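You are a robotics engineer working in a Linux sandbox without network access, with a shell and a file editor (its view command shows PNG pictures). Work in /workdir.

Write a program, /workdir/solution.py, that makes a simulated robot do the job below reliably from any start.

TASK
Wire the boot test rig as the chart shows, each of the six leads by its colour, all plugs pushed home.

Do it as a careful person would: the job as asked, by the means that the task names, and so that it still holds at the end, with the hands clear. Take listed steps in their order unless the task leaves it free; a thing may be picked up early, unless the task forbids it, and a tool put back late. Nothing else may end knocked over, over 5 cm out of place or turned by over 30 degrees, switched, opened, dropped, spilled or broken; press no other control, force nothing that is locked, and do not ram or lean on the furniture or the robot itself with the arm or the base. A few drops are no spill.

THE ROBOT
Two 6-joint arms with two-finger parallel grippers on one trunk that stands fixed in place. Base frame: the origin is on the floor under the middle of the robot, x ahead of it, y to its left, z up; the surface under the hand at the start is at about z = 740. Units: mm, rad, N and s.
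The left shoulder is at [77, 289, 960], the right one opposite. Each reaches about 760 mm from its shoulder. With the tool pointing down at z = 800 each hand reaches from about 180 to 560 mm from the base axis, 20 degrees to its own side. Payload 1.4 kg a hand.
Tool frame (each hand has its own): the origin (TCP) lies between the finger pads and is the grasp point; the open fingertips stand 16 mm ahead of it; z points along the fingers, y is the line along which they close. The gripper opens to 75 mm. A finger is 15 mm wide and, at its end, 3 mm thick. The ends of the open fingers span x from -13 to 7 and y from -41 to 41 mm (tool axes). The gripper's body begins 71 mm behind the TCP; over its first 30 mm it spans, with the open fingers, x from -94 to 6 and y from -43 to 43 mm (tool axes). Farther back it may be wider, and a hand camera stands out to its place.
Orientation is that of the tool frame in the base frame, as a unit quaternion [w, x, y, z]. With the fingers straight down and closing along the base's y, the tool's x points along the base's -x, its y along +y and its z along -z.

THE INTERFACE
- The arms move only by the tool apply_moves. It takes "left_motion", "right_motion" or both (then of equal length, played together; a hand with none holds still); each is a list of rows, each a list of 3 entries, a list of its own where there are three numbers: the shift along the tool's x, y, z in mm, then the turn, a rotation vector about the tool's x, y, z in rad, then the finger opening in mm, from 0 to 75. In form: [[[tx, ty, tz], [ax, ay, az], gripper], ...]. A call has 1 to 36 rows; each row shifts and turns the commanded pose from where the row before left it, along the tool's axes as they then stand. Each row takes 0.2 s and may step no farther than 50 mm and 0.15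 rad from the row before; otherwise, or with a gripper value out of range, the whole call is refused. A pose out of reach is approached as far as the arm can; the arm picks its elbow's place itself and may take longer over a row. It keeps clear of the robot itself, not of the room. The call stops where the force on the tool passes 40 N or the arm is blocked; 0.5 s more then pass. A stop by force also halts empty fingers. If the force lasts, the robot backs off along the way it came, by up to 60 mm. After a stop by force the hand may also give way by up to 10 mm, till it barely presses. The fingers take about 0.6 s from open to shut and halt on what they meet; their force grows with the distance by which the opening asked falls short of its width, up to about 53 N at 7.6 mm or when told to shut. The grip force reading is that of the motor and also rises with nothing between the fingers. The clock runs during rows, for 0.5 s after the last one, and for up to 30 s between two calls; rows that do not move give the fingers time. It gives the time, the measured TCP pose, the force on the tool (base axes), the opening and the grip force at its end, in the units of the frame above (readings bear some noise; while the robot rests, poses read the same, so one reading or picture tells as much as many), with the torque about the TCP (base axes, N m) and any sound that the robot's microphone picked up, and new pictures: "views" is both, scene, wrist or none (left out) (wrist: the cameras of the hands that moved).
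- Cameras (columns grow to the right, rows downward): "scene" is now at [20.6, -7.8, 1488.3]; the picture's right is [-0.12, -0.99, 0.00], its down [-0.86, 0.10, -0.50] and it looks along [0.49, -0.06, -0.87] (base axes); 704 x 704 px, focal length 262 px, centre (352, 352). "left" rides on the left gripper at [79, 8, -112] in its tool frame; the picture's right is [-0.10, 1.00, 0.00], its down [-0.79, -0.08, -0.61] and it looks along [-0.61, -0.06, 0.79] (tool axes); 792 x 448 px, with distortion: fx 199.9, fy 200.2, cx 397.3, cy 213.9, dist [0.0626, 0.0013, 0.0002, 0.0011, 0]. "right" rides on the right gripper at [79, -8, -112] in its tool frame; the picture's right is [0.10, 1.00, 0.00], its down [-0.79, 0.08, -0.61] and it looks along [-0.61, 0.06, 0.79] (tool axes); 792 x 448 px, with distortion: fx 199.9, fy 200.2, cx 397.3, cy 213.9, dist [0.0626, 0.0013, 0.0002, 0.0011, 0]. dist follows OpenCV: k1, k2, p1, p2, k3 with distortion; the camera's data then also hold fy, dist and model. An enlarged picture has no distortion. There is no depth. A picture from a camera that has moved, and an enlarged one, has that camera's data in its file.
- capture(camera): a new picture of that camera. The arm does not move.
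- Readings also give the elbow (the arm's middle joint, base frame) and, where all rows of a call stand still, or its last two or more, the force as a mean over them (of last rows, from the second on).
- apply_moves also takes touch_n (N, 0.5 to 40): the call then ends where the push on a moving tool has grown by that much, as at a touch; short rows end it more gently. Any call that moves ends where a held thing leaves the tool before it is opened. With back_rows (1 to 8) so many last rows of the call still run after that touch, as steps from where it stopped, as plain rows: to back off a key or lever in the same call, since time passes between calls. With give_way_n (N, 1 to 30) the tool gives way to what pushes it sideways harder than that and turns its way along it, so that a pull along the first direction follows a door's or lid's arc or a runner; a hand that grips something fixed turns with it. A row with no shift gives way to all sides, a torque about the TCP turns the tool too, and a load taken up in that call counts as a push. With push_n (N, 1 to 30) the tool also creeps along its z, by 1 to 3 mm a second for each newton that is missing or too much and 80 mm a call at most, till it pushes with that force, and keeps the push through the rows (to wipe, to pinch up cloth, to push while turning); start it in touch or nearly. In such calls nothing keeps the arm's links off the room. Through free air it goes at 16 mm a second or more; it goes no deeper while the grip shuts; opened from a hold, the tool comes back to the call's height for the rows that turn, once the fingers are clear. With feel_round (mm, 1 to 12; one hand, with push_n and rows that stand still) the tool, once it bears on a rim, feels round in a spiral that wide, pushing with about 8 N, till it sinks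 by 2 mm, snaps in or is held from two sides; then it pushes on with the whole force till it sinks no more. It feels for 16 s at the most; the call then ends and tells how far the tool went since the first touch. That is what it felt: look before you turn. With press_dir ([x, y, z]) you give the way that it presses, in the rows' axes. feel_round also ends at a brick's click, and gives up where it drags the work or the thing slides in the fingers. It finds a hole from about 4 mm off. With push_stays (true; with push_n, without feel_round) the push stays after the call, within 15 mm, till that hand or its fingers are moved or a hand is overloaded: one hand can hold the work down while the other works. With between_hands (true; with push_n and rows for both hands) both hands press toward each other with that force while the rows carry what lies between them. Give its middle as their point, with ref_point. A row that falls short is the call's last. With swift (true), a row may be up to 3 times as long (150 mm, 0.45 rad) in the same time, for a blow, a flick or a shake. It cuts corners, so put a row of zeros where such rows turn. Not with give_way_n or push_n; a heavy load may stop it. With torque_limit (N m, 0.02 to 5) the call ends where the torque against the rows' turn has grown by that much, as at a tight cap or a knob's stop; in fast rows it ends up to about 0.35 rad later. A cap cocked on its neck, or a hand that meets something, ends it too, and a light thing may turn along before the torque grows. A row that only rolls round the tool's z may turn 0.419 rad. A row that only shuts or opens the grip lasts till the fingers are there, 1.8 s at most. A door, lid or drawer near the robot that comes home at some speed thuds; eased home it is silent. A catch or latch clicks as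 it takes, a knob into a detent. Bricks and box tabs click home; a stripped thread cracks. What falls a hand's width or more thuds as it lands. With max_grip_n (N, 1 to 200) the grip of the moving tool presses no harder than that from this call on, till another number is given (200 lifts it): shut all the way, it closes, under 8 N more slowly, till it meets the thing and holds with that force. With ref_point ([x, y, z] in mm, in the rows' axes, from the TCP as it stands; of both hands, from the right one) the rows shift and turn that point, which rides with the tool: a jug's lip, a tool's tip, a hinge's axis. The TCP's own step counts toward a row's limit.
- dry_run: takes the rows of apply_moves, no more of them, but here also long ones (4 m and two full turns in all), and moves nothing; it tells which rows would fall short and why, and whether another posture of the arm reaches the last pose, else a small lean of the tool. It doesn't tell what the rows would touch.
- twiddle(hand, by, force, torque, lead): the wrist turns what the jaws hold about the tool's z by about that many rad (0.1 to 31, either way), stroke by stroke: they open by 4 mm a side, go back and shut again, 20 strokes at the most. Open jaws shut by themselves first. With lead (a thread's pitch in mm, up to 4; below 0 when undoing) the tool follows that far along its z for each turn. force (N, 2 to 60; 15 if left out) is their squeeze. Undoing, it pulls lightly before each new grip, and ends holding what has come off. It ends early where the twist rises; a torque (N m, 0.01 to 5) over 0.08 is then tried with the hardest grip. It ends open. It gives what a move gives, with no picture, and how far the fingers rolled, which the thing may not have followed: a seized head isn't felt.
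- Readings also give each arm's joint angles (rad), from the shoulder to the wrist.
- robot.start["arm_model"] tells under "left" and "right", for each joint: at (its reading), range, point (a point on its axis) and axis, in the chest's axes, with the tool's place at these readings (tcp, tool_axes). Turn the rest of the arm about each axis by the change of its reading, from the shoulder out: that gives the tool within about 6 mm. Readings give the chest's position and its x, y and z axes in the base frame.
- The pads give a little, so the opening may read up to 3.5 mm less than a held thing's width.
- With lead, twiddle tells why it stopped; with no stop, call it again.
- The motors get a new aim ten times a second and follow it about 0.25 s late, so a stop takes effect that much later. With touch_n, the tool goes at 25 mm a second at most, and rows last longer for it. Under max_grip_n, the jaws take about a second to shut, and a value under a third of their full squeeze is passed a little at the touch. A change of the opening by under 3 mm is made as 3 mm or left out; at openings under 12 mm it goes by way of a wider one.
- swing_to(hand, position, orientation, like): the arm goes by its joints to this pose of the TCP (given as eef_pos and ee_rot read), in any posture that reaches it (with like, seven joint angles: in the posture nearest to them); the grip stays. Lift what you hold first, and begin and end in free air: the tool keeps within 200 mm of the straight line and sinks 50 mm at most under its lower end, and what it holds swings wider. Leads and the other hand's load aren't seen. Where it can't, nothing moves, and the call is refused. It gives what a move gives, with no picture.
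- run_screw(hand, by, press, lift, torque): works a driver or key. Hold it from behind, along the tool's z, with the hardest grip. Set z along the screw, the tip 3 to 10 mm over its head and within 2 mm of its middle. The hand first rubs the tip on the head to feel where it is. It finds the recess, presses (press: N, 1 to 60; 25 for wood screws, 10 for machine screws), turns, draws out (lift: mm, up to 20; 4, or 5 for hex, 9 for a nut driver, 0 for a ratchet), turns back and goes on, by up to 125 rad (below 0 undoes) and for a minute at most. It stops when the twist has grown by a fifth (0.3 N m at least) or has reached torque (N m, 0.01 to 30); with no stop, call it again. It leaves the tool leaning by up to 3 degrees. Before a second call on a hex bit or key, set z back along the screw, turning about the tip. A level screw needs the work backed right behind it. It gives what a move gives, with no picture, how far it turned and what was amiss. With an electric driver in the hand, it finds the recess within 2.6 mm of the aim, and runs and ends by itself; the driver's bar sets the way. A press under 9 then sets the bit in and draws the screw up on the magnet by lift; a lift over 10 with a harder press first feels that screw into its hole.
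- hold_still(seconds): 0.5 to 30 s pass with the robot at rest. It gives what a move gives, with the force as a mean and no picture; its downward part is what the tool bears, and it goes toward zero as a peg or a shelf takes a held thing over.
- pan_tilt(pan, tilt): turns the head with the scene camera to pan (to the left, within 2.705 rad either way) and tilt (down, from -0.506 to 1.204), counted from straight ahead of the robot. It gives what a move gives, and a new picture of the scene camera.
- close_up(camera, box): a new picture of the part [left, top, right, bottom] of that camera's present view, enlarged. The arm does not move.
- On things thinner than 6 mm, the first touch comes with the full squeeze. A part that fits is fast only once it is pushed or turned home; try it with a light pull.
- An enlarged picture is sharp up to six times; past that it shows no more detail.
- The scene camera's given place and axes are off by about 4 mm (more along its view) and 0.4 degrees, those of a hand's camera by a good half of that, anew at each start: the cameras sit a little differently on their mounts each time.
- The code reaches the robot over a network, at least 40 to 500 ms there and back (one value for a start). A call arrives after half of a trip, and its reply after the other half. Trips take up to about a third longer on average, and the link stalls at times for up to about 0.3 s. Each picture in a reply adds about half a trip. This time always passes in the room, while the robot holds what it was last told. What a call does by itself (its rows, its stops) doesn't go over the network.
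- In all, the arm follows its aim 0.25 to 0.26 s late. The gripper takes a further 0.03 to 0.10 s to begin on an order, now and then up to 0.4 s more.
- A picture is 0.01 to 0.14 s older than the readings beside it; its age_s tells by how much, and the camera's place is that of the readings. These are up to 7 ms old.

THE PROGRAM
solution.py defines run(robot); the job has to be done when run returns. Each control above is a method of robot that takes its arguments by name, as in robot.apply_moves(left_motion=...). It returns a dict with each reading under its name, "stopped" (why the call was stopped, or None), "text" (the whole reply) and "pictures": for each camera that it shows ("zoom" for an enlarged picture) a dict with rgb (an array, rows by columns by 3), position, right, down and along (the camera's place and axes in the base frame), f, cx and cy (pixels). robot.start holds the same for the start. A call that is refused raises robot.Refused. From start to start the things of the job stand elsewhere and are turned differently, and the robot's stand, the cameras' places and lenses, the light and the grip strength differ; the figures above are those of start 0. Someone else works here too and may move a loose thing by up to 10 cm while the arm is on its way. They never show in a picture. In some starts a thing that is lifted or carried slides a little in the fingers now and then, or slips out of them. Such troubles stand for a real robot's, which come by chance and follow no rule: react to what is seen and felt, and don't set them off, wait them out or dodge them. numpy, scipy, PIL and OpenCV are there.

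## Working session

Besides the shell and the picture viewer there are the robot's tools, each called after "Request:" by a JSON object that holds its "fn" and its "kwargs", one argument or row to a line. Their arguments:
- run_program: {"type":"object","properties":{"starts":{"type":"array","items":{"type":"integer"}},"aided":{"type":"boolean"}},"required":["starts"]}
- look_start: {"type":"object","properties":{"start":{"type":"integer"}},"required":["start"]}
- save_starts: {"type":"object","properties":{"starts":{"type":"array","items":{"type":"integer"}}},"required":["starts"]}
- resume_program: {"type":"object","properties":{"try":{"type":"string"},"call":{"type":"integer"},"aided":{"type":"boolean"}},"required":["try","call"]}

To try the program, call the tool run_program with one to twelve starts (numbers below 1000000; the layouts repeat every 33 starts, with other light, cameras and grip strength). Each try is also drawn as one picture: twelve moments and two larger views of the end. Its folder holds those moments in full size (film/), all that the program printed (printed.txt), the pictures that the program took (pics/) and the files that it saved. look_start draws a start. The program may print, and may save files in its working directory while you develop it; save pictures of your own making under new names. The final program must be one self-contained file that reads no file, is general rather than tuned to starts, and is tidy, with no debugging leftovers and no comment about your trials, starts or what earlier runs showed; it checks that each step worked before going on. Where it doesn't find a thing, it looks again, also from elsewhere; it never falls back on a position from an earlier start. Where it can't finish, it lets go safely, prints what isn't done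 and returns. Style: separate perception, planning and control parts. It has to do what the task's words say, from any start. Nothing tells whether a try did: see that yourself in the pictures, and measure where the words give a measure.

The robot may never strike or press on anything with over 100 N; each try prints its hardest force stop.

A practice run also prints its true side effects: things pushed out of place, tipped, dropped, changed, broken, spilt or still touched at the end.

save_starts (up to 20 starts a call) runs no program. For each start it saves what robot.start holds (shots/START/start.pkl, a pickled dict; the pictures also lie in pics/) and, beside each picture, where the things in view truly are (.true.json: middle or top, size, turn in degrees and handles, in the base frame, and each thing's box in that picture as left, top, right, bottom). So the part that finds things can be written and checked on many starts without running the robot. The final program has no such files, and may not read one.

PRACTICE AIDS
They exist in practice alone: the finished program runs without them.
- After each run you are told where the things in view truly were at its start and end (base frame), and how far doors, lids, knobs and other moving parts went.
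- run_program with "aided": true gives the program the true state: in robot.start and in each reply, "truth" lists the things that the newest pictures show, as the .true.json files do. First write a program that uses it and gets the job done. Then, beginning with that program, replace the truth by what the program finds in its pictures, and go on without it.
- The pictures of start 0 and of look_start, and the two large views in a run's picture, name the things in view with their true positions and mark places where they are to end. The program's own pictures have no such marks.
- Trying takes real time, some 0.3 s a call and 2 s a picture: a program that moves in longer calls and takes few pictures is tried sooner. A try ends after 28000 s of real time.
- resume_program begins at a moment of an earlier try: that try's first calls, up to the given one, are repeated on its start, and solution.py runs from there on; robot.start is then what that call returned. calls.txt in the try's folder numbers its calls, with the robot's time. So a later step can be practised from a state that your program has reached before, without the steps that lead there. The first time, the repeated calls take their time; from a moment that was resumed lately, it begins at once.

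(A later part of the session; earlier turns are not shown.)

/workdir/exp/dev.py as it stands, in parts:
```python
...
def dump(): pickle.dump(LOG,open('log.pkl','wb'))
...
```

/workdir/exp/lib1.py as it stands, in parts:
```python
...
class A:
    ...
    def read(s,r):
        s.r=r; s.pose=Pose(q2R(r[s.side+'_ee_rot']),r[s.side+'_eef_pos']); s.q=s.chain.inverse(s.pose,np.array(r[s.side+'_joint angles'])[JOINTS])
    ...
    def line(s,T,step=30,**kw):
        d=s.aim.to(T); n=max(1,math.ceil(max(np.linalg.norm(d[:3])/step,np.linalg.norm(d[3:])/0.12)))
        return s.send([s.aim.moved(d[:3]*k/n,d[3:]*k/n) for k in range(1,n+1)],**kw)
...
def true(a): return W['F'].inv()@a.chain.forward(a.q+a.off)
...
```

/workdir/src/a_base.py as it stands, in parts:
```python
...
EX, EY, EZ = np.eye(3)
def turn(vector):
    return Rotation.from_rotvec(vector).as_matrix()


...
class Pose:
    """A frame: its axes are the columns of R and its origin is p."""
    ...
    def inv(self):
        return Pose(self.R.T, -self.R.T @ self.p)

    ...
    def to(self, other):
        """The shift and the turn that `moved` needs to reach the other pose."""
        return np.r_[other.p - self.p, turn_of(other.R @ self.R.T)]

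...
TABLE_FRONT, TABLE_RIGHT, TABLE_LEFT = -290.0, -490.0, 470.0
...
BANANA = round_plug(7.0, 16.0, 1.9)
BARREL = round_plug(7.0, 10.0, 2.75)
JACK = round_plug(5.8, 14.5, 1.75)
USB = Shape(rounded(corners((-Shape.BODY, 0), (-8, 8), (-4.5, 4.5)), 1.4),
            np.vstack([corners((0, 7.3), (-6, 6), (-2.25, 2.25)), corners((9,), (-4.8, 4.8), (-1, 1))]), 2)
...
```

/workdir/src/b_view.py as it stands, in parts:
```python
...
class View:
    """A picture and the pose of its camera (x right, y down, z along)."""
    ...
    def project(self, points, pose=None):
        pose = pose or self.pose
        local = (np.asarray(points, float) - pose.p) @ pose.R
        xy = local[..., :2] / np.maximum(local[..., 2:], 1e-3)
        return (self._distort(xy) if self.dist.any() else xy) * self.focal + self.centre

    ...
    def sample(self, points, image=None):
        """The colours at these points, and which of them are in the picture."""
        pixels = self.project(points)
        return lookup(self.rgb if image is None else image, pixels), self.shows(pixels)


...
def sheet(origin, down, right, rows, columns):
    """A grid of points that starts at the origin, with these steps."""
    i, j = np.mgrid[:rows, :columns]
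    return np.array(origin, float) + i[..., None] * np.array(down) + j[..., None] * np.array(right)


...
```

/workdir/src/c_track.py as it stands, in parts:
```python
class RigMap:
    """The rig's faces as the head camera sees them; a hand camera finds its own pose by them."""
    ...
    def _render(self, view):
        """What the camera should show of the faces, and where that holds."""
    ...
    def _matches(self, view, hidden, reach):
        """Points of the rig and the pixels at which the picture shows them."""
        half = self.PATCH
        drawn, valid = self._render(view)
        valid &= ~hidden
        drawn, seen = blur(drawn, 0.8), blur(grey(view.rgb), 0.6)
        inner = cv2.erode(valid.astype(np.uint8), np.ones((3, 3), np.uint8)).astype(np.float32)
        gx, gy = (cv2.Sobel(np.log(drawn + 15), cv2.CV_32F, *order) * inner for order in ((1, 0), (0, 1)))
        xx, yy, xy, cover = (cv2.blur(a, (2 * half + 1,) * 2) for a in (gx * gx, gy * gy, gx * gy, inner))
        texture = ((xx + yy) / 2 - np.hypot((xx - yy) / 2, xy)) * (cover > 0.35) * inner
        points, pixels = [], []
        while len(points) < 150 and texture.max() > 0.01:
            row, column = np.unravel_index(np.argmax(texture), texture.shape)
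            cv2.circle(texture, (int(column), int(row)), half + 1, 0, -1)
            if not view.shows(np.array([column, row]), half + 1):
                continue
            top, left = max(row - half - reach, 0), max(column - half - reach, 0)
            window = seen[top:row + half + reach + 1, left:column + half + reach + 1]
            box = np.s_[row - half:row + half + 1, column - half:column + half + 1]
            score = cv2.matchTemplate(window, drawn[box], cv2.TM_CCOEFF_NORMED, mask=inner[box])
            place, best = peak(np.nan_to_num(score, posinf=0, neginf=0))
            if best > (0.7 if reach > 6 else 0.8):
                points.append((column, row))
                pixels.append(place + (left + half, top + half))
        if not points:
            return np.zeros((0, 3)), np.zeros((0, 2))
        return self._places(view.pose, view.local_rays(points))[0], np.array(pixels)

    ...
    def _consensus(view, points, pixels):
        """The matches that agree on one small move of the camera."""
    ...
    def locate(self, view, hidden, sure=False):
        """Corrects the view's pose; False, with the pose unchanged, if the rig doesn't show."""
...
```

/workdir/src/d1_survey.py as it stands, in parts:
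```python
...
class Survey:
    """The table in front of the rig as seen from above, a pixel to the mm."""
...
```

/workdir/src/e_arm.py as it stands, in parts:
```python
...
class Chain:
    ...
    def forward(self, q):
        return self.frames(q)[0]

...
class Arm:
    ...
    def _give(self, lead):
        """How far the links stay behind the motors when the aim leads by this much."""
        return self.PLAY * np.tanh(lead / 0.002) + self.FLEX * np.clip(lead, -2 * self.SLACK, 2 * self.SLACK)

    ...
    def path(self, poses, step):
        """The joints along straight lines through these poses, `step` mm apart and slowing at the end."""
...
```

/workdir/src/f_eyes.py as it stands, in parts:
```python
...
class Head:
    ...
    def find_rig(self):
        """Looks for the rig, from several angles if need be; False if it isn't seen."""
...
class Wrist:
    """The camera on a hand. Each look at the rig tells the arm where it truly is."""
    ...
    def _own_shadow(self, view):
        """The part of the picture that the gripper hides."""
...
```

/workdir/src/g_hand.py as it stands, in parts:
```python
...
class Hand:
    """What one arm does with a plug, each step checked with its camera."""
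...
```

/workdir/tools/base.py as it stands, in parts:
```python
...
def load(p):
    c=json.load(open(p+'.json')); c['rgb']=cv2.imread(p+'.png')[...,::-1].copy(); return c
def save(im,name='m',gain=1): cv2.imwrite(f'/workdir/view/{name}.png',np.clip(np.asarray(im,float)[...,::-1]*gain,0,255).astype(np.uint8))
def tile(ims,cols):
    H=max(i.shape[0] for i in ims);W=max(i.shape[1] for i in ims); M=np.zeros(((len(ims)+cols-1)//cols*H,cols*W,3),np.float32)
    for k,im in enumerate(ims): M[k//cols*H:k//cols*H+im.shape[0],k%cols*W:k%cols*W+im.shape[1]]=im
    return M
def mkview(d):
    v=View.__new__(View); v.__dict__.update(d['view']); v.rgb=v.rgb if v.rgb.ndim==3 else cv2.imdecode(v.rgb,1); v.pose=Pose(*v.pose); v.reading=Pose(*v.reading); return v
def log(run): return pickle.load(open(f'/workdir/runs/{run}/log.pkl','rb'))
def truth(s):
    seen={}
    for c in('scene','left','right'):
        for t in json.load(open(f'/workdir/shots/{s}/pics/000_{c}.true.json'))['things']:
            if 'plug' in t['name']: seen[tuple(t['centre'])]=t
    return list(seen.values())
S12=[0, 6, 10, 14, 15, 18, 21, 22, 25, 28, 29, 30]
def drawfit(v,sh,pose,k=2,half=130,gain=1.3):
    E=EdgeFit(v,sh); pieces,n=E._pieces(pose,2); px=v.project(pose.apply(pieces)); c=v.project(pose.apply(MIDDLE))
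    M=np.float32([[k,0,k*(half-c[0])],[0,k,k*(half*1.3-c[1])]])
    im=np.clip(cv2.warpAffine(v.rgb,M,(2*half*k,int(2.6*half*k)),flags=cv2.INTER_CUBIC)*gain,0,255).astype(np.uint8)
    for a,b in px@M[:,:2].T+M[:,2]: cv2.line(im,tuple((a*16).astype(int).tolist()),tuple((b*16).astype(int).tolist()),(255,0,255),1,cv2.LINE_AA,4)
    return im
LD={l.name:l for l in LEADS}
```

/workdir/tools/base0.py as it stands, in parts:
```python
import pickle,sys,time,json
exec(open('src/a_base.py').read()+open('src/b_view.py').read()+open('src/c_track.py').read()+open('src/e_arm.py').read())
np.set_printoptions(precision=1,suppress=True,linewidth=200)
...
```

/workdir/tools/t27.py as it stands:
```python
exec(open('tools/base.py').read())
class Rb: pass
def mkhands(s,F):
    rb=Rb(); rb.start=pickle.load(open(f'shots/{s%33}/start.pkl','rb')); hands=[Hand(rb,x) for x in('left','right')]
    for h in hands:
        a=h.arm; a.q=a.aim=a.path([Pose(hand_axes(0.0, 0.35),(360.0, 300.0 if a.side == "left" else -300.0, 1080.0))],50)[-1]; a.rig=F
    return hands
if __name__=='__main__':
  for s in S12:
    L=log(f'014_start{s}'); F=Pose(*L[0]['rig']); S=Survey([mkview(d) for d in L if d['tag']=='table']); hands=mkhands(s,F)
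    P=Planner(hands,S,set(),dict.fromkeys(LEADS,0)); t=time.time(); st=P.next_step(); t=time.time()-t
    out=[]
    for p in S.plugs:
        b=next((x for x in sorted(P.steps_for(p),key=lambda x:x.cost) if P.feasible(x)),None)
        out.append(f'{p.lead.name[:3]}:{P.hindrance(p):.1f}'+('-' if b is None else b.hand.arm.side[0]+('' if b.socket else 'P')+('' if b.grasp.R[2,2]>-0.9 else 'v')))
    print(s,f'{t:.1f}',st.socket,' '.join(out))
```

```bash
cd /workdir && cat > tools/t29.py <<'E'
exec(open('tools/base.py').read())
L=log('017_start21')
SHN={'banana':BANANA,'barrel':BARREL,'jack':JACK,'usb':USB}
ims=[mkview(L[n]).rgb for n in (144,168)]
top=tile(ims,2)
f=tile([drawfit(mkview(L[n]),SHN[L[n]['shape']],Pose(*L[n]['found']),k=1,half=190) for n in (24,28,29,145)],4)
save(tile([top,f],1))
E
python tools/t29.py
```

```text
(no output)
```

View /workdir/view/m.png

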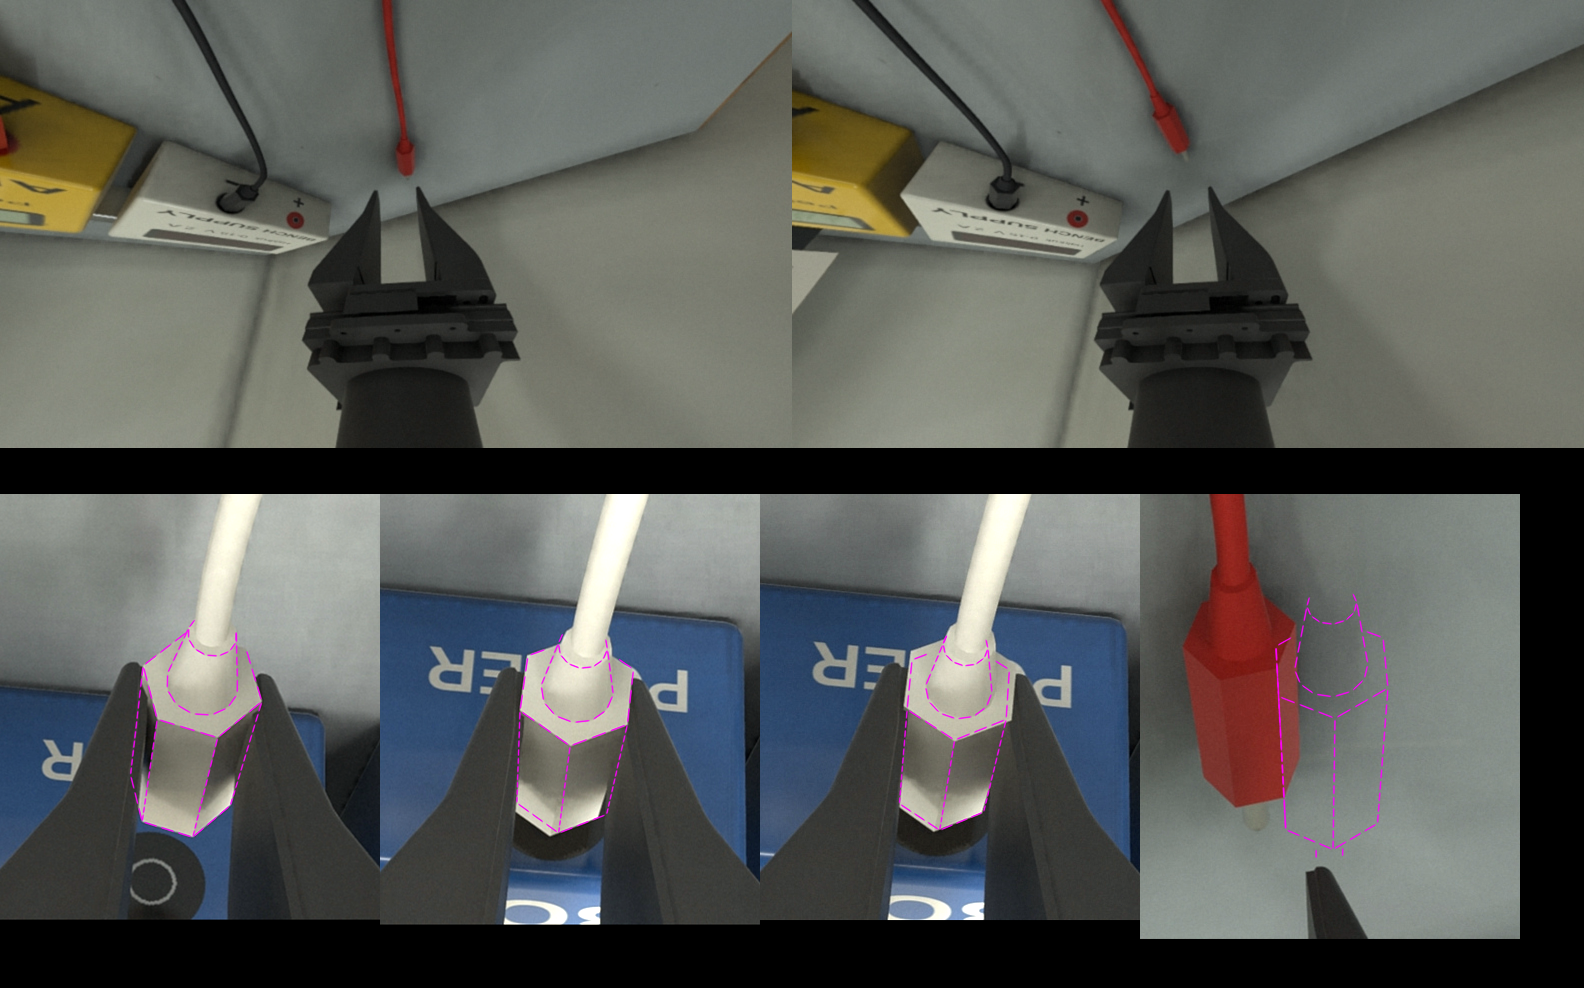

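```bash
cd /workdir && cat > tools/t30.py <<'E'
exec(open('tools/t27.py').read().split("if __name__")[0])
for run,s in (('017_start21',21),('017_start0',0)):
  L=log(run);F=Pose(*L[0]['rig']);hands=mkhands(s,F)
  for side,h in zip(('left','right'),hands):
    print(run,side); last=None
    for n,d in enumerate(L):
        if d['tag']=='look' and d['side']==side and n<200:
            e=d['joints']-d['q']+h.arm._give(d['aim']-d['q']); T=Pose(*d['tool'])
            if last is None or np.abs(d['q']-last).max()>0.12 or 140<n<175: print(n,d['ok'],np.round(d['q'],2),np.round(e*1000).astype(int),np.round(T.p),round(math.degrees(math.atan2(-T.R[1,0],-T.R[0,0]))))
            last=d['q']
E
python tools/t30.py
```

```text
017_start21 left
3 True [0.67 0.64 1.45 0.77 2.   0.96] [-51  52 -62  81  10 -23] [-94.  -8. 119.] 20
4 True [0.73 0.71 1.63 0.44 2.   0.99] [-57  42 -49  75   4 -30] [-103.  -35.   49.] 20
8 True [0.58 0.71 1.69 0.17 1.84 0.49] [-50  51 -73 102  -6 -18] [-52.  -4.  48.] 1
11 True [0.55 0.78 1.55 0.27 1.82 0.46] [-47  59 -87 113  -2 -14] [-33.  -4.  46.] 0
32 True [0.69 0.74 1.61 0.21 1.72 0.27] [-52  45 -58  98  -4 -21] [-80. -66.  47.] -21
36 True [0.69 0.87 1.37 0.4  1.87 0.6 ] [-50  50 -71 101  -2 -19] [-51. -72.  47.] 0
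48 True [0.31 0.36 1.89 0.31 1.7  0.24] [-43  68 -81  93   0  -9] [-65. 121. 125.] 0
49 True [0.3  0.52 2.02 0.03 1.7  0.23] [-44  61 -92 115   0 -10] [-66. 124.  48.] 0
65 True [0.2  0.51 2.03 0.06 1.81 0.45] [ -40   67 -101  113   -1   -6] [-60. 176.  48.] 20
69 True [-0.14  0.51  2.05 -0.01  1.48 -0.14] [ -17   73 -121  135   10   16] [-58. 285.  46.] 1
75 True [-0.14  0.52  1.9   0.14  1.49 -0.15] [ -16   82 -125  132   10   16] [-34. 289.  71.] 0
79 True [0.52 0.15 2.18 0.24 1.74 0.31] [-63  58 -47  66  -7 -28] [-152.   75.  119.] -8
80 True [ 0.57  0.36  2.25 -0.04  1.76  0.35] [-69  49 -54  83 -13 -34] [-151.   55.   51.] -9
84 True [0.5  0.63 1.8  0.15 1.79 0.42] [-50  55 -78 105  -3 -18] [-58.  37.  51.] 0
96 True [0.45 0.49 2.03 0.42 2.09 1.36] [-58  56 -74  76  10 -28] [-125.  125.   46.] 57
100 True [0.21 0.53 2.01 0.03 1.63 0.16] [-38  63 -99 120   3  -6] [-60. 154.  46.] 0
127 True [-0.29  0.05  2.29  0.32  1.23 -0.67] [ -9  93 -91  80  13  22] [-159.  296.  120.] -24
128 True [-0.32  0.24  2.42  0.    1.22 -0.7 ] [-11  70 -67  58  10  26] [-163.  304.   49.] -24
132 True [ 0.06  0.5   2.    0.08  1.59 -0.  ] [ -33   69 -104  116    2    5] [-54. 217.  56.] -1
144 True [-0.24  0.41  2.18  0.08  1.93  0.71] [   9  142 -160   93   50  121] [-99. 349.  39.] 66
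148 True [-0.27  0.35  2.22  0.11  1.88  0.6 ] [  94  140 -120   95  156  310] [-124.  333.   42.] 67
152 True [-0.36  0.35  2.18  0.1   1.77  0.4 ] [149  99 -88 130 231 403] [-128.  342.   56.] 62
156 True [-0.41  0.39  2.15  0.07  1.7   0.31] [129  28 -36 127 211 322] [-133.  359.   62.] 56
160 True [-0.39  0.46  2.09  0.08  1.73  0.4 ] [130  12 -32 161 224 356] [-125.  356.   52.] 62
164 True [-0.4   0.48  2.09  0.05  1.71  0.36] [127   6 -29 163 228 346] [-122.  358.   51.] 60
168 True [-0.38  0.47  2.09  0.05  1.71  0.38] [ 30  42 -76 124  70 112] [-112.  377.   49.] 51
170 True [-0.26  0.44  2.17  0.09  1.88  0.68] [   0   72 -108  121   19   47] [-124.  348.   38.] 60
172 True [-0.29  0.56  1.92  0.11  1.42 -0.3 ] [  -6   73 -120  128   17   29] [-53. 344.  51.] -1
184 True [0.89 1.06 0.65 0.96 1.67 0.27] [-28   7  17  70   8 -10] [-123. -190.  129.] -33
185 True [0.92 1.14 0.81 0.71 1.68 0.31] [-43  31 -21  77  17 -15] [-122. -208.   50.] -32
189 True [0.78 0.99 1.11 0.65 1.82 0.72] [-50  53 -75 108   3 -21] [ -85. -122.   46.] 0
017_start21 right
18 True [0.69 0.82 1.14 0.91 2.01 0.97] [ 17  29 -46  -8  18  15] [-71. -73. 127.] -21
19 True [0.66 0.88 1.34 0.65 1.99 0.95] [ 19  23 -37 -14  20  15] [-74. -85.  48.] -20
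23 True [0.65 0.94 1.27 0.54 1.86 0.58] [ 16  26 -45 -11  16  11] [-53. -67.  42.] 1
110 True [0.2  0.4  1.85 0.42 1.68 0.19] [ 25   3  -4 -31  15  22] [ -69. -290.  123.] -1
111 True [0.19 0.59 1.93 0.15 1.67 0.16] [ 25   4  -9 -24  13  20] [ -60. -294.   45.] 0
115 True [0.06 0.56 1.99 0.11 1.61 0.06] [ 25   3  -6 -27  13  24] [ -66. -345.   41.] -1
017_start0 left
34 True [0.65 0.44 1.77 0.49 1.84 0.52] [ -3  58 -75  75  33 -55] [-65. 101. 122.] -8
35 True [0.65 0.54 1.97 0.13 1.81 0.57] [ -5  53 -80  88  33 -55] [-68.  93.  50.] -4
39 True [0.49 0.48 2.11 0.05 1.77 0.49] [  2  53 -78  86  35 -48] [-62. 161.  42.] 0
51 True [0.71 0.6  1.87 0.09 1.61 0.18] [  2  54 -84  97  35 -52] [-73.  36.  51.] -32
55 True [0.73 0.69 1.72 0.27 1.86 0.71] [ -6  53 -85  91  34 -60] [-55.  44.  46.] 0
116 True [ 0.02 -0.02  2.38  0.23  1.72  0.37] [ 22  70 -57  53  38 -27] [-108.  339.  118.] 20
117 True [-0.02  0.2   2.49 -0.11  1.72  0.34] [ 27  63 -66  69  40 -22] [-104.  347.   50.] 20
121 True [-0.03  0.34  2.32 -0.09  1.54  0.02] [ 33  60 -74  81  42 -21] [-59. 336.  46.] 0
129 True [-0.03  0.34  2.16  0.05  1.53  0.01] [ 28  60 -71  82  42 -22] [-31. 338.  74.] 0
133 True [ 0.18  0.34  2.31 -0.02  1.79  0.52] [ 14  56 -72  81  33 -37] [-69. 288.  48.] 20
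137 True [ 0.36  0.42  2.2  -0.03  1.72  0.36] [  8  56 -80  90  35 -40] [-57. 209.  45.] 0
142 True [ 0.34  0.47  2.13 -0.01  1.71  0.35] [ 11  56 -81  92  36 -40] [-39. 207.  44.] 0
143 True [ 0.33  0.49  2.1  -0.    1.7   0.34] [ 12  57 -81  91  34 -39] [-32. 207.  44.] 0
145 True [0.33 0.42 2.06 0.1  1.7  0.34] [ 11  59 -78  87  35 -38] [-30. 210.  70.] 0
180 True [ 0.43  0.23  2.49 -0.14  1.37 -0.26] [ 15  54 -63  74  39 -40] [-139.  183.   44.] -45
182 True [ 0.44  0.26  2.48 -0.19  1.45 -0.09] [ 12  57 -69  81  37 -40] [-130.  181.   41.] -35
184 True [0.63 0.59 1.88 0.19 1.83 0.61] [ -4  53 -82  89  31 -55] [-53.  95.  49.] 0
017_start0 right
3 True [0.54 0.35 1.91 0.42 1.8  0.42] [-20  28 -24  50 -33 -37] [-70. -80. 121.] 6
4 True [0.56 0.49 2.06 0.07 1.83 0.45] [-24  29 -29  53 -35 -41] [-68. -73.  47.] 4
8 True [0.56 0.55 1.96 0.13 1.86 0.53] [-22  30 -32  56 -36 -41] [-54. -66.  45.] 0
20 True [0.71 0.57 1.91 0.16 1.9  0.58] [-25  27 -26  51 -36 -44] [-76. -11.  48.] 5
24 True [0.69 0.67 1.76 0.25 1.92 0.65] [-24  29 -34  61 -36 -44] [-52.  -1.  46.] 0
67 True [ 0.07 -0.12  2.44  0.26  1.56 -0.04] [-16  40 -18  31 -37 -30] [-136. -246.  124.] 7
68 True [ 0.05  0.13  2.59 -0.15  1.55 -0.06] [-13  44 -23  28 -34 -25] [-133. -248.   47.] 8
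72 True [ 0.07  0.38  2.23 -0.03  1.64  0.07] [-13  34 -40  61 -38 -24] [ -50. -248.   50.] 0
98 True [ 0.17  0.24  2.45  0.05  1.22 -0.8 ] [-18  38 -41  68 -28 -34] [-133. -188.   45.] 60
102 True [0.43 0.46 2.11 0.02 1.8  0.4 ] [-21  31 -35  59 -39 -38] [ -50. -119.   49.] -1
112 True [0.4  0.47 1.93 0.19 1.81 0.36] [-18  32 -33  58 -40 -34] [ -20. -124.   79.] 0
149 True [-0.4   0.1   2.19  0.48  1.18 -0.87] [  0  36 -28  48 -31 -11] [-115. -358.  127.] 32
150 False [-0.42  0.3   2.33  0.15  1.18 -0.89] [  0  36 -28  48 -31 -11] [-117. -363.   48.] 32
152 False [-0.43  0.32  2.35  0.11  1.18 -0.88] [  0  36 -28  48 -31 -11] [-121. -367.   39.] 30
154 True [-0.22  0.39  2.23 -0.04  1.5  -0.17] [ -3  40 -49  73 -35 -15] [ -55. -340.   47.] 0
157 True [-0.2   0.44  2.17 -0.04  1.5  -0.17] [ -4  35 -46  74 -33 -14] [ -40. -338.   46.] 0
158 True [-0.19  0.47  2.12 -0.03  1.51 -0.15] [ -5  39 -53  83 -35 -17] [ -29. -338.   45.] 0
160 True [-0.2   0.39  2.1   0.09  1.51 -0.16] [ -2  37 -43  70 -32 -15] [ -31. -339.   73.] 0
164 True [-0.22  0.23  2.43  0.21  1.12 -1.13] [ -1  39 -38  52 -27 -11] [-139. -288.   45.] 56
166 True [-0.22  0.25  2.42  0.22  1.11 -1.18] [ -1  38 -36  53 -27 -14] [-140. -288.   42.] 58
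168 True [ 0.29  0.41  2.22 -0.04  1.74  0.27] [-20  34 -45  73 -39 -34] [ -56. -176.   46.] 0
171 True [ 0.28  0.46  2.14 -0.02  1.74  0.26] [-17  34 -46  74 -37 -31] [ -38. -169.   46.] 0
173 True [ 0.28  0.46  2.15 -0.03  1.74  0.26] [-15  35 -47  76 -35 -28] [ -39. -171.   44.] 0
174 True [ 0.27  0.48  2.11 -0.02  1.74  0.26] [-15  33 -43  72 -40 -28] [ -29. -170.   45.] 0
```

```bash
cd /workdir && cat > tools/t31.py <<'E'
exec(open('tools/t27.py').read().split("if __name__")[0])
def mkmap(L):
    M=RigMap.__new__(RigMap); M.faces=L[0]['faces']; M.rays={}; return M
def shadow(d,v):
    w=Wrist.__new__(Wrist); w.arm=Rb(); w.arm.width=d['width']; w.mount=Pose(*d['mount']); return w._own_shadow(v)
def show(M,v,hid,reach,k=2):
    pts,px=M._matches(v,hid,reach); ag=M._consensus(v,pts,px) if len(pts)>=8 else np.zeros(len(pts),bool)
    dr,valid=M._render(v); a=cv2.resize(np.clip(v.rgb*1.4,0,255).astype(np.uint8),None,fx=k,fy=k,interpolation=cv2.INTER_CUBIC); b=cv2.resize(np.dstack([dr*valid]*3).astype(np.uint8),None,fx=k,fy=k,interpolation=cv2.INTER_CUBIC)
    if len(pts):
      for p,q,g in zip(v.project(pts),px,ag):
        c=(0,255,0) if g else (255,0,0)
        cv2.line(a,tuple(((p+.5)*k).astype(int).tolist()),tuple(((q+.5)*k).astype(int).tolist()),c,1); cv2.circle(a,tuple(((q+.5)*k).astype(int).tolist()),2,c,-1); cv2.circle(b,tuple(((p+.5)*k).astype(int).tolist()),2,c,-1)
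    print(reach,len(pts),np.sum(ag)); return a,b
if __name__=='__main__':
    L=log('017_start21');F=Pose(*L[0]['rig']);h=mkhands(21,F)[0];M=mkmap(L)
    d=L[144];v=mkview(d);hid=shadow(d,v)
    e=np.array([-20,70,-110,115,10,25])/1000
    v.pose=F.inv()@h.arm.chain.forward(d['q']+e-h.arm._give(d['aim']-d['q']))@Pose(*d['mount'])
    a,b=show(M,v,hid,32); p0=v.pose; print(M.locate(v,hid),p0.to(v.pose)); c,e=show(M,v,hid,3)
    save(tile([x[150:600,:800] for x in(a,b,c,e)],2))
E
python tools/t31.py
```

```text
32 74 51
True [ 0.04 -4.5  -1.   -0.    0.   -0.01]
3 80 77
```

View /workdir/view/m.png

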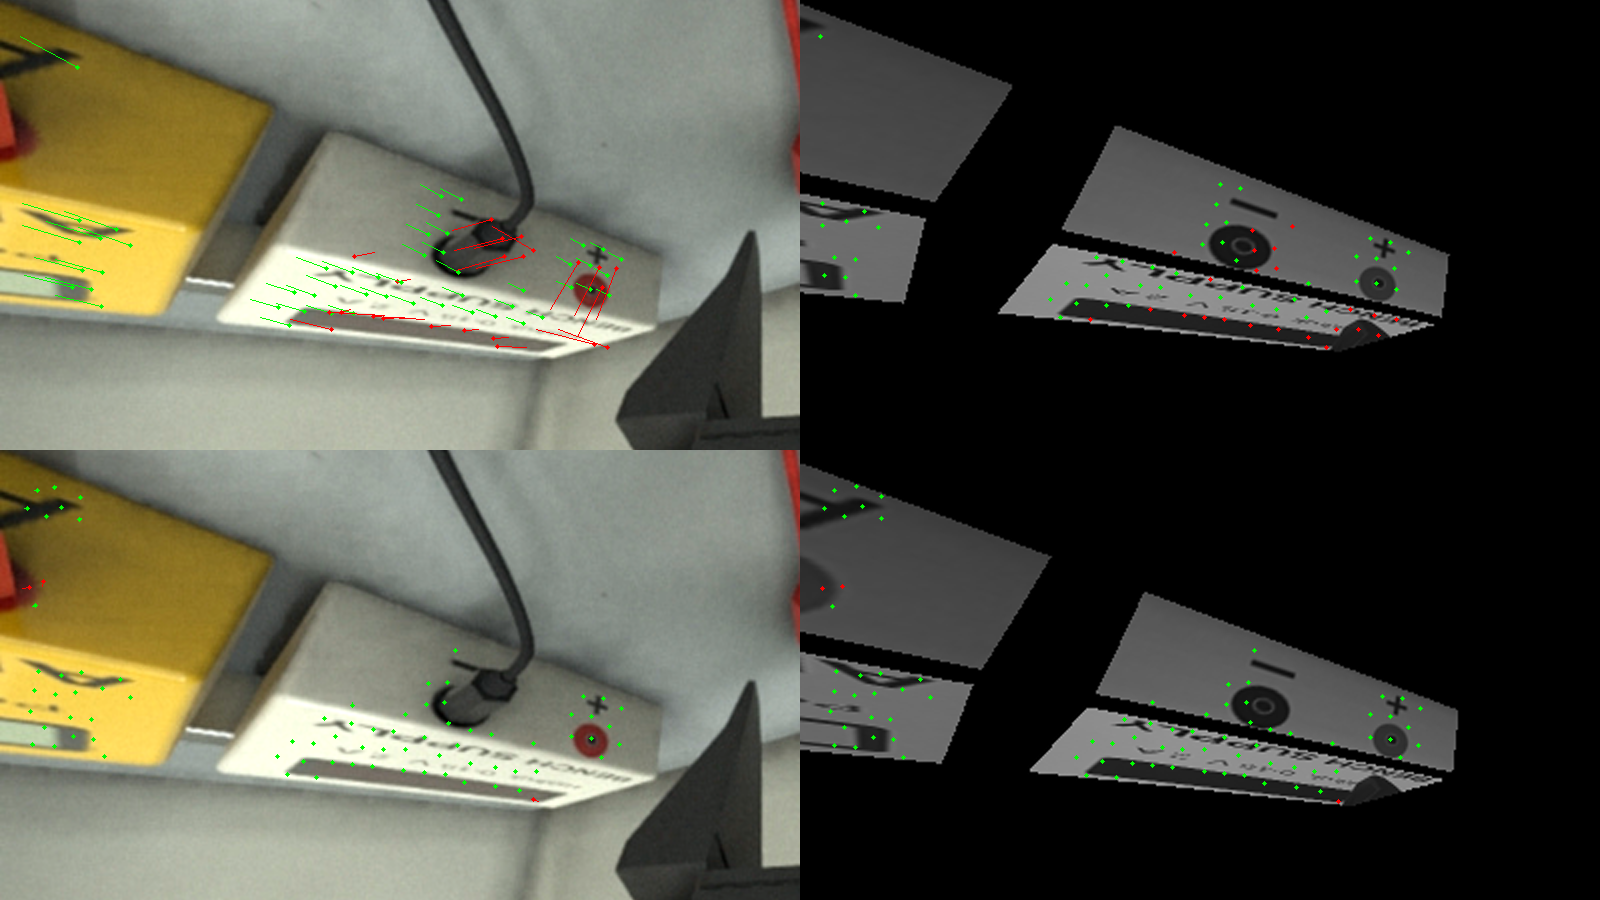

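```bash
cd /workdir && cat tools/t25.py | head -30; python - <<'E'
import json
t=json.load(open('/workdir/shots/14/pics/000_scene.true.json'))
for x in t['things']: print({k:v for k,v in x.items() if k not in('box',)})
E
```

```text
exec(open('tools/base.py').read())
np.set_printoptions(precision=0)
L=log(sys.argv[1]); lo,hi=int(sys.argv[2]),int(sys.argv[3])
for i,d in enumerate(L):
    if d['tag']=='look' and lo<=i<=hi and d['side']==sys.argv[4] and L[i-1]['tag']!='ease': print(i,d['tool'][1],'lead',(d['aim']-d['q'])*1000,'slack',d['slack'][0]*1000,d['slack'][1]*1000)
{'name': 'red lead', 'centre': [297.0, 361.0, 744.0], 'corners': [[263.0, 323.0, 749.0], [368.0, 355.0, 746.0], [355.0, 413.0, 746.0], [249.0, 375.0, 743.0]], 'top_z': 749.0}
{'name': 'red plug', 'centre': [378.0, 421.0, 746.0], 'size': [14.0, 12.0, 54.0], 'yaw': -71.0, 'tilt': 90, 'foot_top_z': [740.0, 752.0]}
{'name': 'red plug', 'centre': [392.0, 364.0, 746.0], 'size': [14.0, 12.0, 54.0], 'yaw': -70.0, 'tilt': 90, 'foot_top_z': [740.0, 752.0]}
{'name': 'black lead', 'centre': [328.0, 296.0, 744.0], 'corners': [[395.0, 263.0, 746.0], [399.0, 323.0, 746.0], [285.0, 321.0, 744.0], [280.0, 274.0, 742.0]], 'top_z': 746.0}
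{'name': 'black plug', 'centre': [424.0, 323.0, 746.0], 'size': [14.0, 12.0, 54.0], 'yaw': -91.0, 'tilt': 90, 'foot_top_z': [740.0, 752.0]}
{'name': 'black plug', 'centre': [420.0, 262.0, 746.0], 'size': [14.0, 12.0, 54.0], 'yaw': -92.0, 'tilt': 90, 'foot_top_z': [740.0, 752.0]}
{'name': 'yellow lead', 'centre': [393.0, 136.0, 742.0], 'corners': [[453.0, 91.0, 746.0], [467.0, 149.0, 746.0], [357.0, 172.0, 742.0], [342.0, 127.0, 742.0]], 'top_z': 746.0}
{'name': 'yellow plug', 'centre': [491.0, 143.0, 746.0], 'size': [14.0, 12.0, 54.0], 'yaw': -103.0, 'tilt': 90, 'foot_top_z': [740.0, 752.0]}
{'name': 'yellow plug', 'centre': [478.0, 85.0, 746.0], 'size': [14.0, 12.0, 54.0], 'yaw': -103.0, 'tilt': 90, 'foot_top_z': [740.0, 752.0]}
{'name': 'white lead', 'centre': [365.0, -7.0, 744.0], 'corners': [[426.0, -53.0, 750.0], [438.0, 11.0, 746.0], [325.0, 25.0, 742.0], [312.0, -18.0, 744.0]], 'top_z': 750.0}
{'name': 'white plug', 'centre': [459.0, 7.0, 746.0], 'size': [14.0, 12.0, 48.0], 'yaw': -102.0, 'tilt': 90, 'foot_top_z': [740.0, 752.0]}
{'name': 'white plug', 'centre': [447.0, -59.0, 748.0], 'size': [14.0, 12.0, 48.0], 'yaw': -104.0, 'tilt': 85, 'foot_top_z': [738.0, 757.0]}
{'name': 'blue lead', 'centre': [410.0, -79.0, 742.0], 'corners': [[450.0, -143.0, 744.0], [484.0, -94.0, 744.0], [387.0, -35.0, 742.0], [358.0, -73.0, 742.0]], 'top_z': 744.0}
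{'name': 'blue plug', 'centre': [502.0, -106.0, 744.0], 'size': [16.0, 9.0, 47.0], 'yaw': -125.0, 'tilt': 90, 'foot_top_z': [740.0, 749.0]}
{'name': 'blue plug', 'centre': [467.0, -156.0, 744.0], 'size': [16.0, 9.0, 47.0], 'yaw': -125.0, 'tilt': 90, 'foot_top_z': [740.0, 749.0]}
{'name': 'green lead', 'centre': [432.0, -391.0, 742.0], 'corners': [[400.0, -435.0, 742.0], [507.0, -382.0, 745.0], [476.0, -330.0, 745.0], [382.0, -394.0, 742.0]], 'top_z': 745.0}
```

```bash
cd /workdir && cat > tools/t32.py <<'E'
exec(open('tools/t31.py').read().split("if __name__")[0])
src=open('src/c_track.py').read().replace("        points, pixels = [], []\n","        points, pixels = [], []; self.tried=0\n").replace("            top, left = max(row","            self.tried+=1\n            top, left = max(row")
exec(src)
for run in ('017_start21','017_start0','017_start6'):
    L=log(run);M=mkmap(L);out=[]
    for n,d in enumerate(L[:200]):
        if d['tag']=='look':
            v=mkview(d);t=time.time();pts,px=M._matches(v,shadow(d,v),3); ag=M._consensus(v,pts,px) if len(pts)>=8 else []
            out.append(f'{n}:{int(np.sum(ag))}/{M.tried}')
    print(run,time.time()-t,' '.join(out))
E
python tools/t32.py
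```

```text
Traceback (most recent call last):
  File "/workdir/tools/t32.py", line 1, in <module>
    exec(open('tools/t31.py').read().split("if __name__")[0])
    ~~~~^^^^^^^^^^^^^^^^^^^^^^^^^^^^^^^^^^^^^^^^^^^^^^^^^^^^^
  File "<string>", line 1
    exec(open('tools/t27.py').read().split("
                                           ^
SyntaxError: unterminated string literal (detected at line 1)
```

```bash
cd /workdir && cat >> tools/base.py <<'E'
class Rb: pass
def mkhands(s,F):
    rb=Rb(); rb.start=pickle.load(open(f'/workdir/shots/{s%33}/start.pkl','rb')); hands=[Hand(rb,x) for x in('left','right')]
    for h in hands:
        a=h.arm; a.q=a.aim=a.path([h.parking],50)[-1] if hasattr(h,'parking') else a.q; a.rig=F
    return hands
def mkmap(L):
    M=RigMap.__new__(RigMap); M.faces=L[0]['faces']; M.rays={}; return M
def shadow(d,v):
    w=Wrist.__new__(Wrist); w.arm=Rb(); w.arm.width=d['width']; w.mount=Pose(*d['mount']); return w._own_shadow(v)
SHN={'banana':BANANA,'barrel':BARREL,'jack':JACK,'usb':USB}
def topview(vs):
    grid=sheet(Survey.CORNER,-EX,-EY,round(60-TABLE_FRONT),round(TABLE_LEFT-TABLE_RIGHT+20)); rgb=np.zeros(grid.shape,np.float32)
    for v in vs:
        c,i=v.sample(grid); rgb[i]=c[i]
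    return rgb
E
sed -i '1s/.*/exec(open("tools\/base.py").read())/' tools/t32.py; python tools/t32.py
```

```text
017_start21 0.1619892120361328 3:148/153 4:126/133 6:127/130 8:150/152 11:150/154 12:150/155 14:150/160 18:150/158 19:135/152 21:104/127 23:150/164 26:149/160 27:150/166 32:124/139 34:111/133 36:150/165 39:150/165 41:150/165 42:150/163 44:150/170 48:148/174 49:145/184 51:139/180 53:147/187 56:150/184 58:150/185 59:150/188 61:150/185 65:112/145 67:104/133 69:95/133 72:112/146 73:123/165 75:130/173 79:92/120 80:84/103 82:80/104 84:146/193 87:149/186 89:148/187 90:149/189 92:148/197 96:109/164 98:90/143 100:119/184 103:137/210 104:142/232 106:147/230 110:133/175 111:81/127 113:70/123 115:73/106 118:87/115 120:92/119 121:107/127 123:125/157 127:25/41 128:8/17 130:11/13 132:103/189 135:108/201 137:102/193 138:117/214 140:134/222 144:20/73 148:26/74 152:23/81 156:39/94 160:33/75 164:31/73 168:51/90 170:60/77 172:60/133 175:77/138 177:71/136 178:77/141 180:94/164 184:125/154 185:80/98 187:79/101 189:96/154 192:94/146 194:82/141 196:97/160 199:94/149
017_start0 0.20835018157958984 3:150/150 4:150/152 6:150/150 8:150/152 11:150/152 13:150/151 14:150/153 16:150/159 20:150/162 22:149/163 24:149/160 27:150/158 28:150/164 30:150/166 34:149/162 35:149/174 37:140/171 39:134/166 42:147/190 44:150/189 45:150/189 47:149/192 51:128/157 53:102/136 55:150/183 58:150/183 60:150/190 61:149/189 63:147/186 67:76/96 68:25/68 70:28/64 72:97/155 75:128/183 77:123/178 78:136/189 81:134/186 83:129/184 84:141/192 87:130/184 88:134/191 91:125/181 92:141/195 94:147/200 98:76/98 100:82/105 102:137/212 105:145/211 106:144/212 108:148/216 110:147/215 112:149/214 116:144/161 117:83/108 119:78/106 121:80/121 124:98/135 126:91/129 127:101/140 129:120/166 133:125/147 135:115/144 137:91/169 140:111/186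 142:117/186 143:122/201 145:136/212 149:31/41 150:0/1 152:0/2 154:67/115 157:74/119 158:81/129 160:102/150 164:41/56 166:44/63 168:92/176 171:115/203 173:115/201 174:125/215 176:147/225 180:77/98 182:77/106 184:131/221 187:145/241 189:137/232 190:146/238 192:148/234
017_start6 0.15300488471984863 3:150/150 4:123/130 6:107/117 8:150/153 11:150/155 12:150/154 14:150/158 18:94/114 20:90/102 22:131/153 25:140/169 27:142/171 29:145/179 31:141/171 32:149/176 34:150/173 38:84/95 40:79/91 42:86/117 45:85/116 46:86/126 48:114/151 52:93/119 54:100/125 56:139/177 59:147/184 60:146/190 62:149/183 66:76/95 68:69/89 70:145/181 73:148/172 74:149/176 76:149/181 80:85/140 82:83/135 84:146/193 87:149/186 88:147/190 90:149/190 94:147/171 95:128/174 97:131/174 99:110/164 102:139/195 104:148/203 106:147/201 107:147/201 109:150/208 113:107/175 115:94/149 117:127/197 120:147/216 122:148/217 124:148/217 126:148/216 128:145/216 130:144/212 132:146/217 134:144/213 136:147/214 138:148/213 139:147/216 141:148/211 145:64/109 147:50/97 149:79/138
```

```bash
cd /workdir && cat > tools/t33.py <<'E'
exec(open('tools/base.py').read())
out={}
for s in range(33):
    st=pickle.load(open(f'shots/{s}/start.pkl','rb')); F=find_rig(View(st['pictures']['scene']))
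    T=truth(s); P=[]
    for t in T:
        lead=LD[t['name'].split()[0]]; yaw=math.radians(t['yaw']+90); L=t['size'][2]
        c=np.array(t['centre']); R=turn(EZ*yaw)
        p=c+R@EX*(L/2-lead.shape.pin)
        pose=F.inv()@Pose(R,p) if F else None
        if F: P.append((lead.name,pose.p[0],pose.p[1],pose.yaw))
    out[s]=(None if F is None else (F.R,F.p),P)
    print(s,None if F is None else (np.round(F.p[:2]),round(math.degrees(F.yaw),1)),len(P),' '.join(f'{n[:3]}({x:.0f},{y:.0f},{math.degrees(a):.0f})' for n,x,y,a in sorted(P,key=lambda p:-p[2]) if abs(y)>330 or x>-32 or x<-165))
pickle.dump(out,open('tools/layouts.pkl','wb'))
E
python tools/t33.py
```

```text
0 None 0 
1 None 0 
2 (array([553.,   9.]), -0.8) 10 red(-181,331,4) red(-177,271,4)
3 (array([496.,  62.]), 0.0) 10 blu(-174,-141,13)
4 None 0 
5 (array([532.,   6.]), 0.0) 10 red(-79,388,-3)
6 (array([550., -47.]), 0.0) 10 red(-169,250,-6)
7 (array([495.,   9.]), -0.8) 10 red(-68,363,2)
8 None 0 
9 None 0 
10 (array([534.,  16.]), 0.0) 10 red(-176,253,3) bla(-27,229,5) red(-173,193,3)
11 (array([553., -35.]), -0.8) 10 red(-66,388,-3)
12 None 0 
13 (array([554.,  58.]), 0.0) 10 red(-62,422,13) red(-49,363,13)
14 (array([547.,  63.]), 0.0) 10 red(-159,362,19)
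15 (array([549.,  20.]), -1.5) 10 red(-172,245,-34)
16 None 0 
17 None 0 
18 (array([547.,   9.]), 0.8) 10 red(-56,411,-17) red(-74,354,-17) yel(-165,122,37)
19 (array([493., -36.]), -1.5) 10 red(-98,350,-2) bla(-166,130,-18)
20 (array([551.,   4.]), 0.0) 10 red(-155,359,26)
21 (array([549.,  70.]), -0.8) 10 red(-127,341,-24)
22 (array([546.,  63.]), -0.8) 10 red(-207,321,23) red(-183,266,23)
23 (array([537.,   2.]), 0.8) 10 red(-92,367,-27)
24 None 0 
25 (array([494., 108.]), -0.8) 10 red(-118,356,-30)
26 None 0 
27 (array([547., 111.]), -0.8) 10 red(-129,343,28)
28 (array([543.,  70.]), -0.8) 10 bla(-181,121,-31)
29 (array([548.,   2.]), 0.0) 10 
30 (array([548., -40.]), -1.5) 10 red(-184,256,-28)
31 None 0 
32 (array([542.,   7.]), 0.0) 10 red(-75,351,-9)
```

```bash
cd /workdir && cat > tools/t34.py <<'E'
exec(open('tools/base.py').read())
ims=[]
for s in S12:
    L=log(f'014_start{s}'); F=Pose(*L[0]['rig']); vs=[mkview(d) for d in L if d['tag']=='table']; S=Survey(vs)
    print(s,np.round(F.p[:2]),' '.join(f'{p.lead.name[:3]}({p.pose.p[0]:.0f},{p.pose.p[1]:.0f},{math.degrees(p.pose.yaw):.0f})' for p in S.plugs if p.lead.name in('red','green')))
    if s in(14,22,18,28): ims.append(topview(vs)*1.4)
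save(tile(ims,2))
E
python tools/t34.py
```

```text
0 [490. -35.] red(-84,354,20) red(-62,299,20) gre(-129,-300,32) gre(-98,-351,32)
6 [541. -41.] red(-153,296,-8) red(-160,238,-4) gre(-92,-360,-32) gre(-60,-310,-32)
10 [540.  19.] red(-179,194,4) red(-181,253,0) gre(-126,-410,-36) gre(-91,-361,-36)
14 [545.  62.] red(-151,361,20) red(-138,303,20) gre(-35,-376,28) gre(-4,-428,28)
15 [547.  17.] red(-160,253,-36) red(-124,303,-36) gre(-80,-421,-12) gre(-67,-362,-12)
18 [547.  18.] red(-72,346,-16) red(-55,404,-16) gre(-86,-299,12) gre(-72,-358,12)
21 [549.  76.] red(-142,294,-24) red(-116,348,-24) gre(-35,-292,0) gre(-38,-232,0)
22 [550.  61.] red(-174,268,24) red(-196,324,24) gre(-51,-375,32) gre(-19,-426,32)
25 [490. 113.] red(-142,300,-28) red(-112,350,-32) gre(-116,-294,-16) gre(-130,-351,-12)
28 [540.  68.] red(-87,255,-32) red(-55,306,-32) gre(-56,-425,-8) gre(-48,-366,-8)
29 [546.  11.] red(-154,263,-28) red(-124,315,-28) gre(-58,-334,16) gre(-42,-392,16)
30 [542. -34.] red(-171,255,-28) red(-142,308,-28) gre(-72,-303,-20) gre(-50,-247,-20)
```

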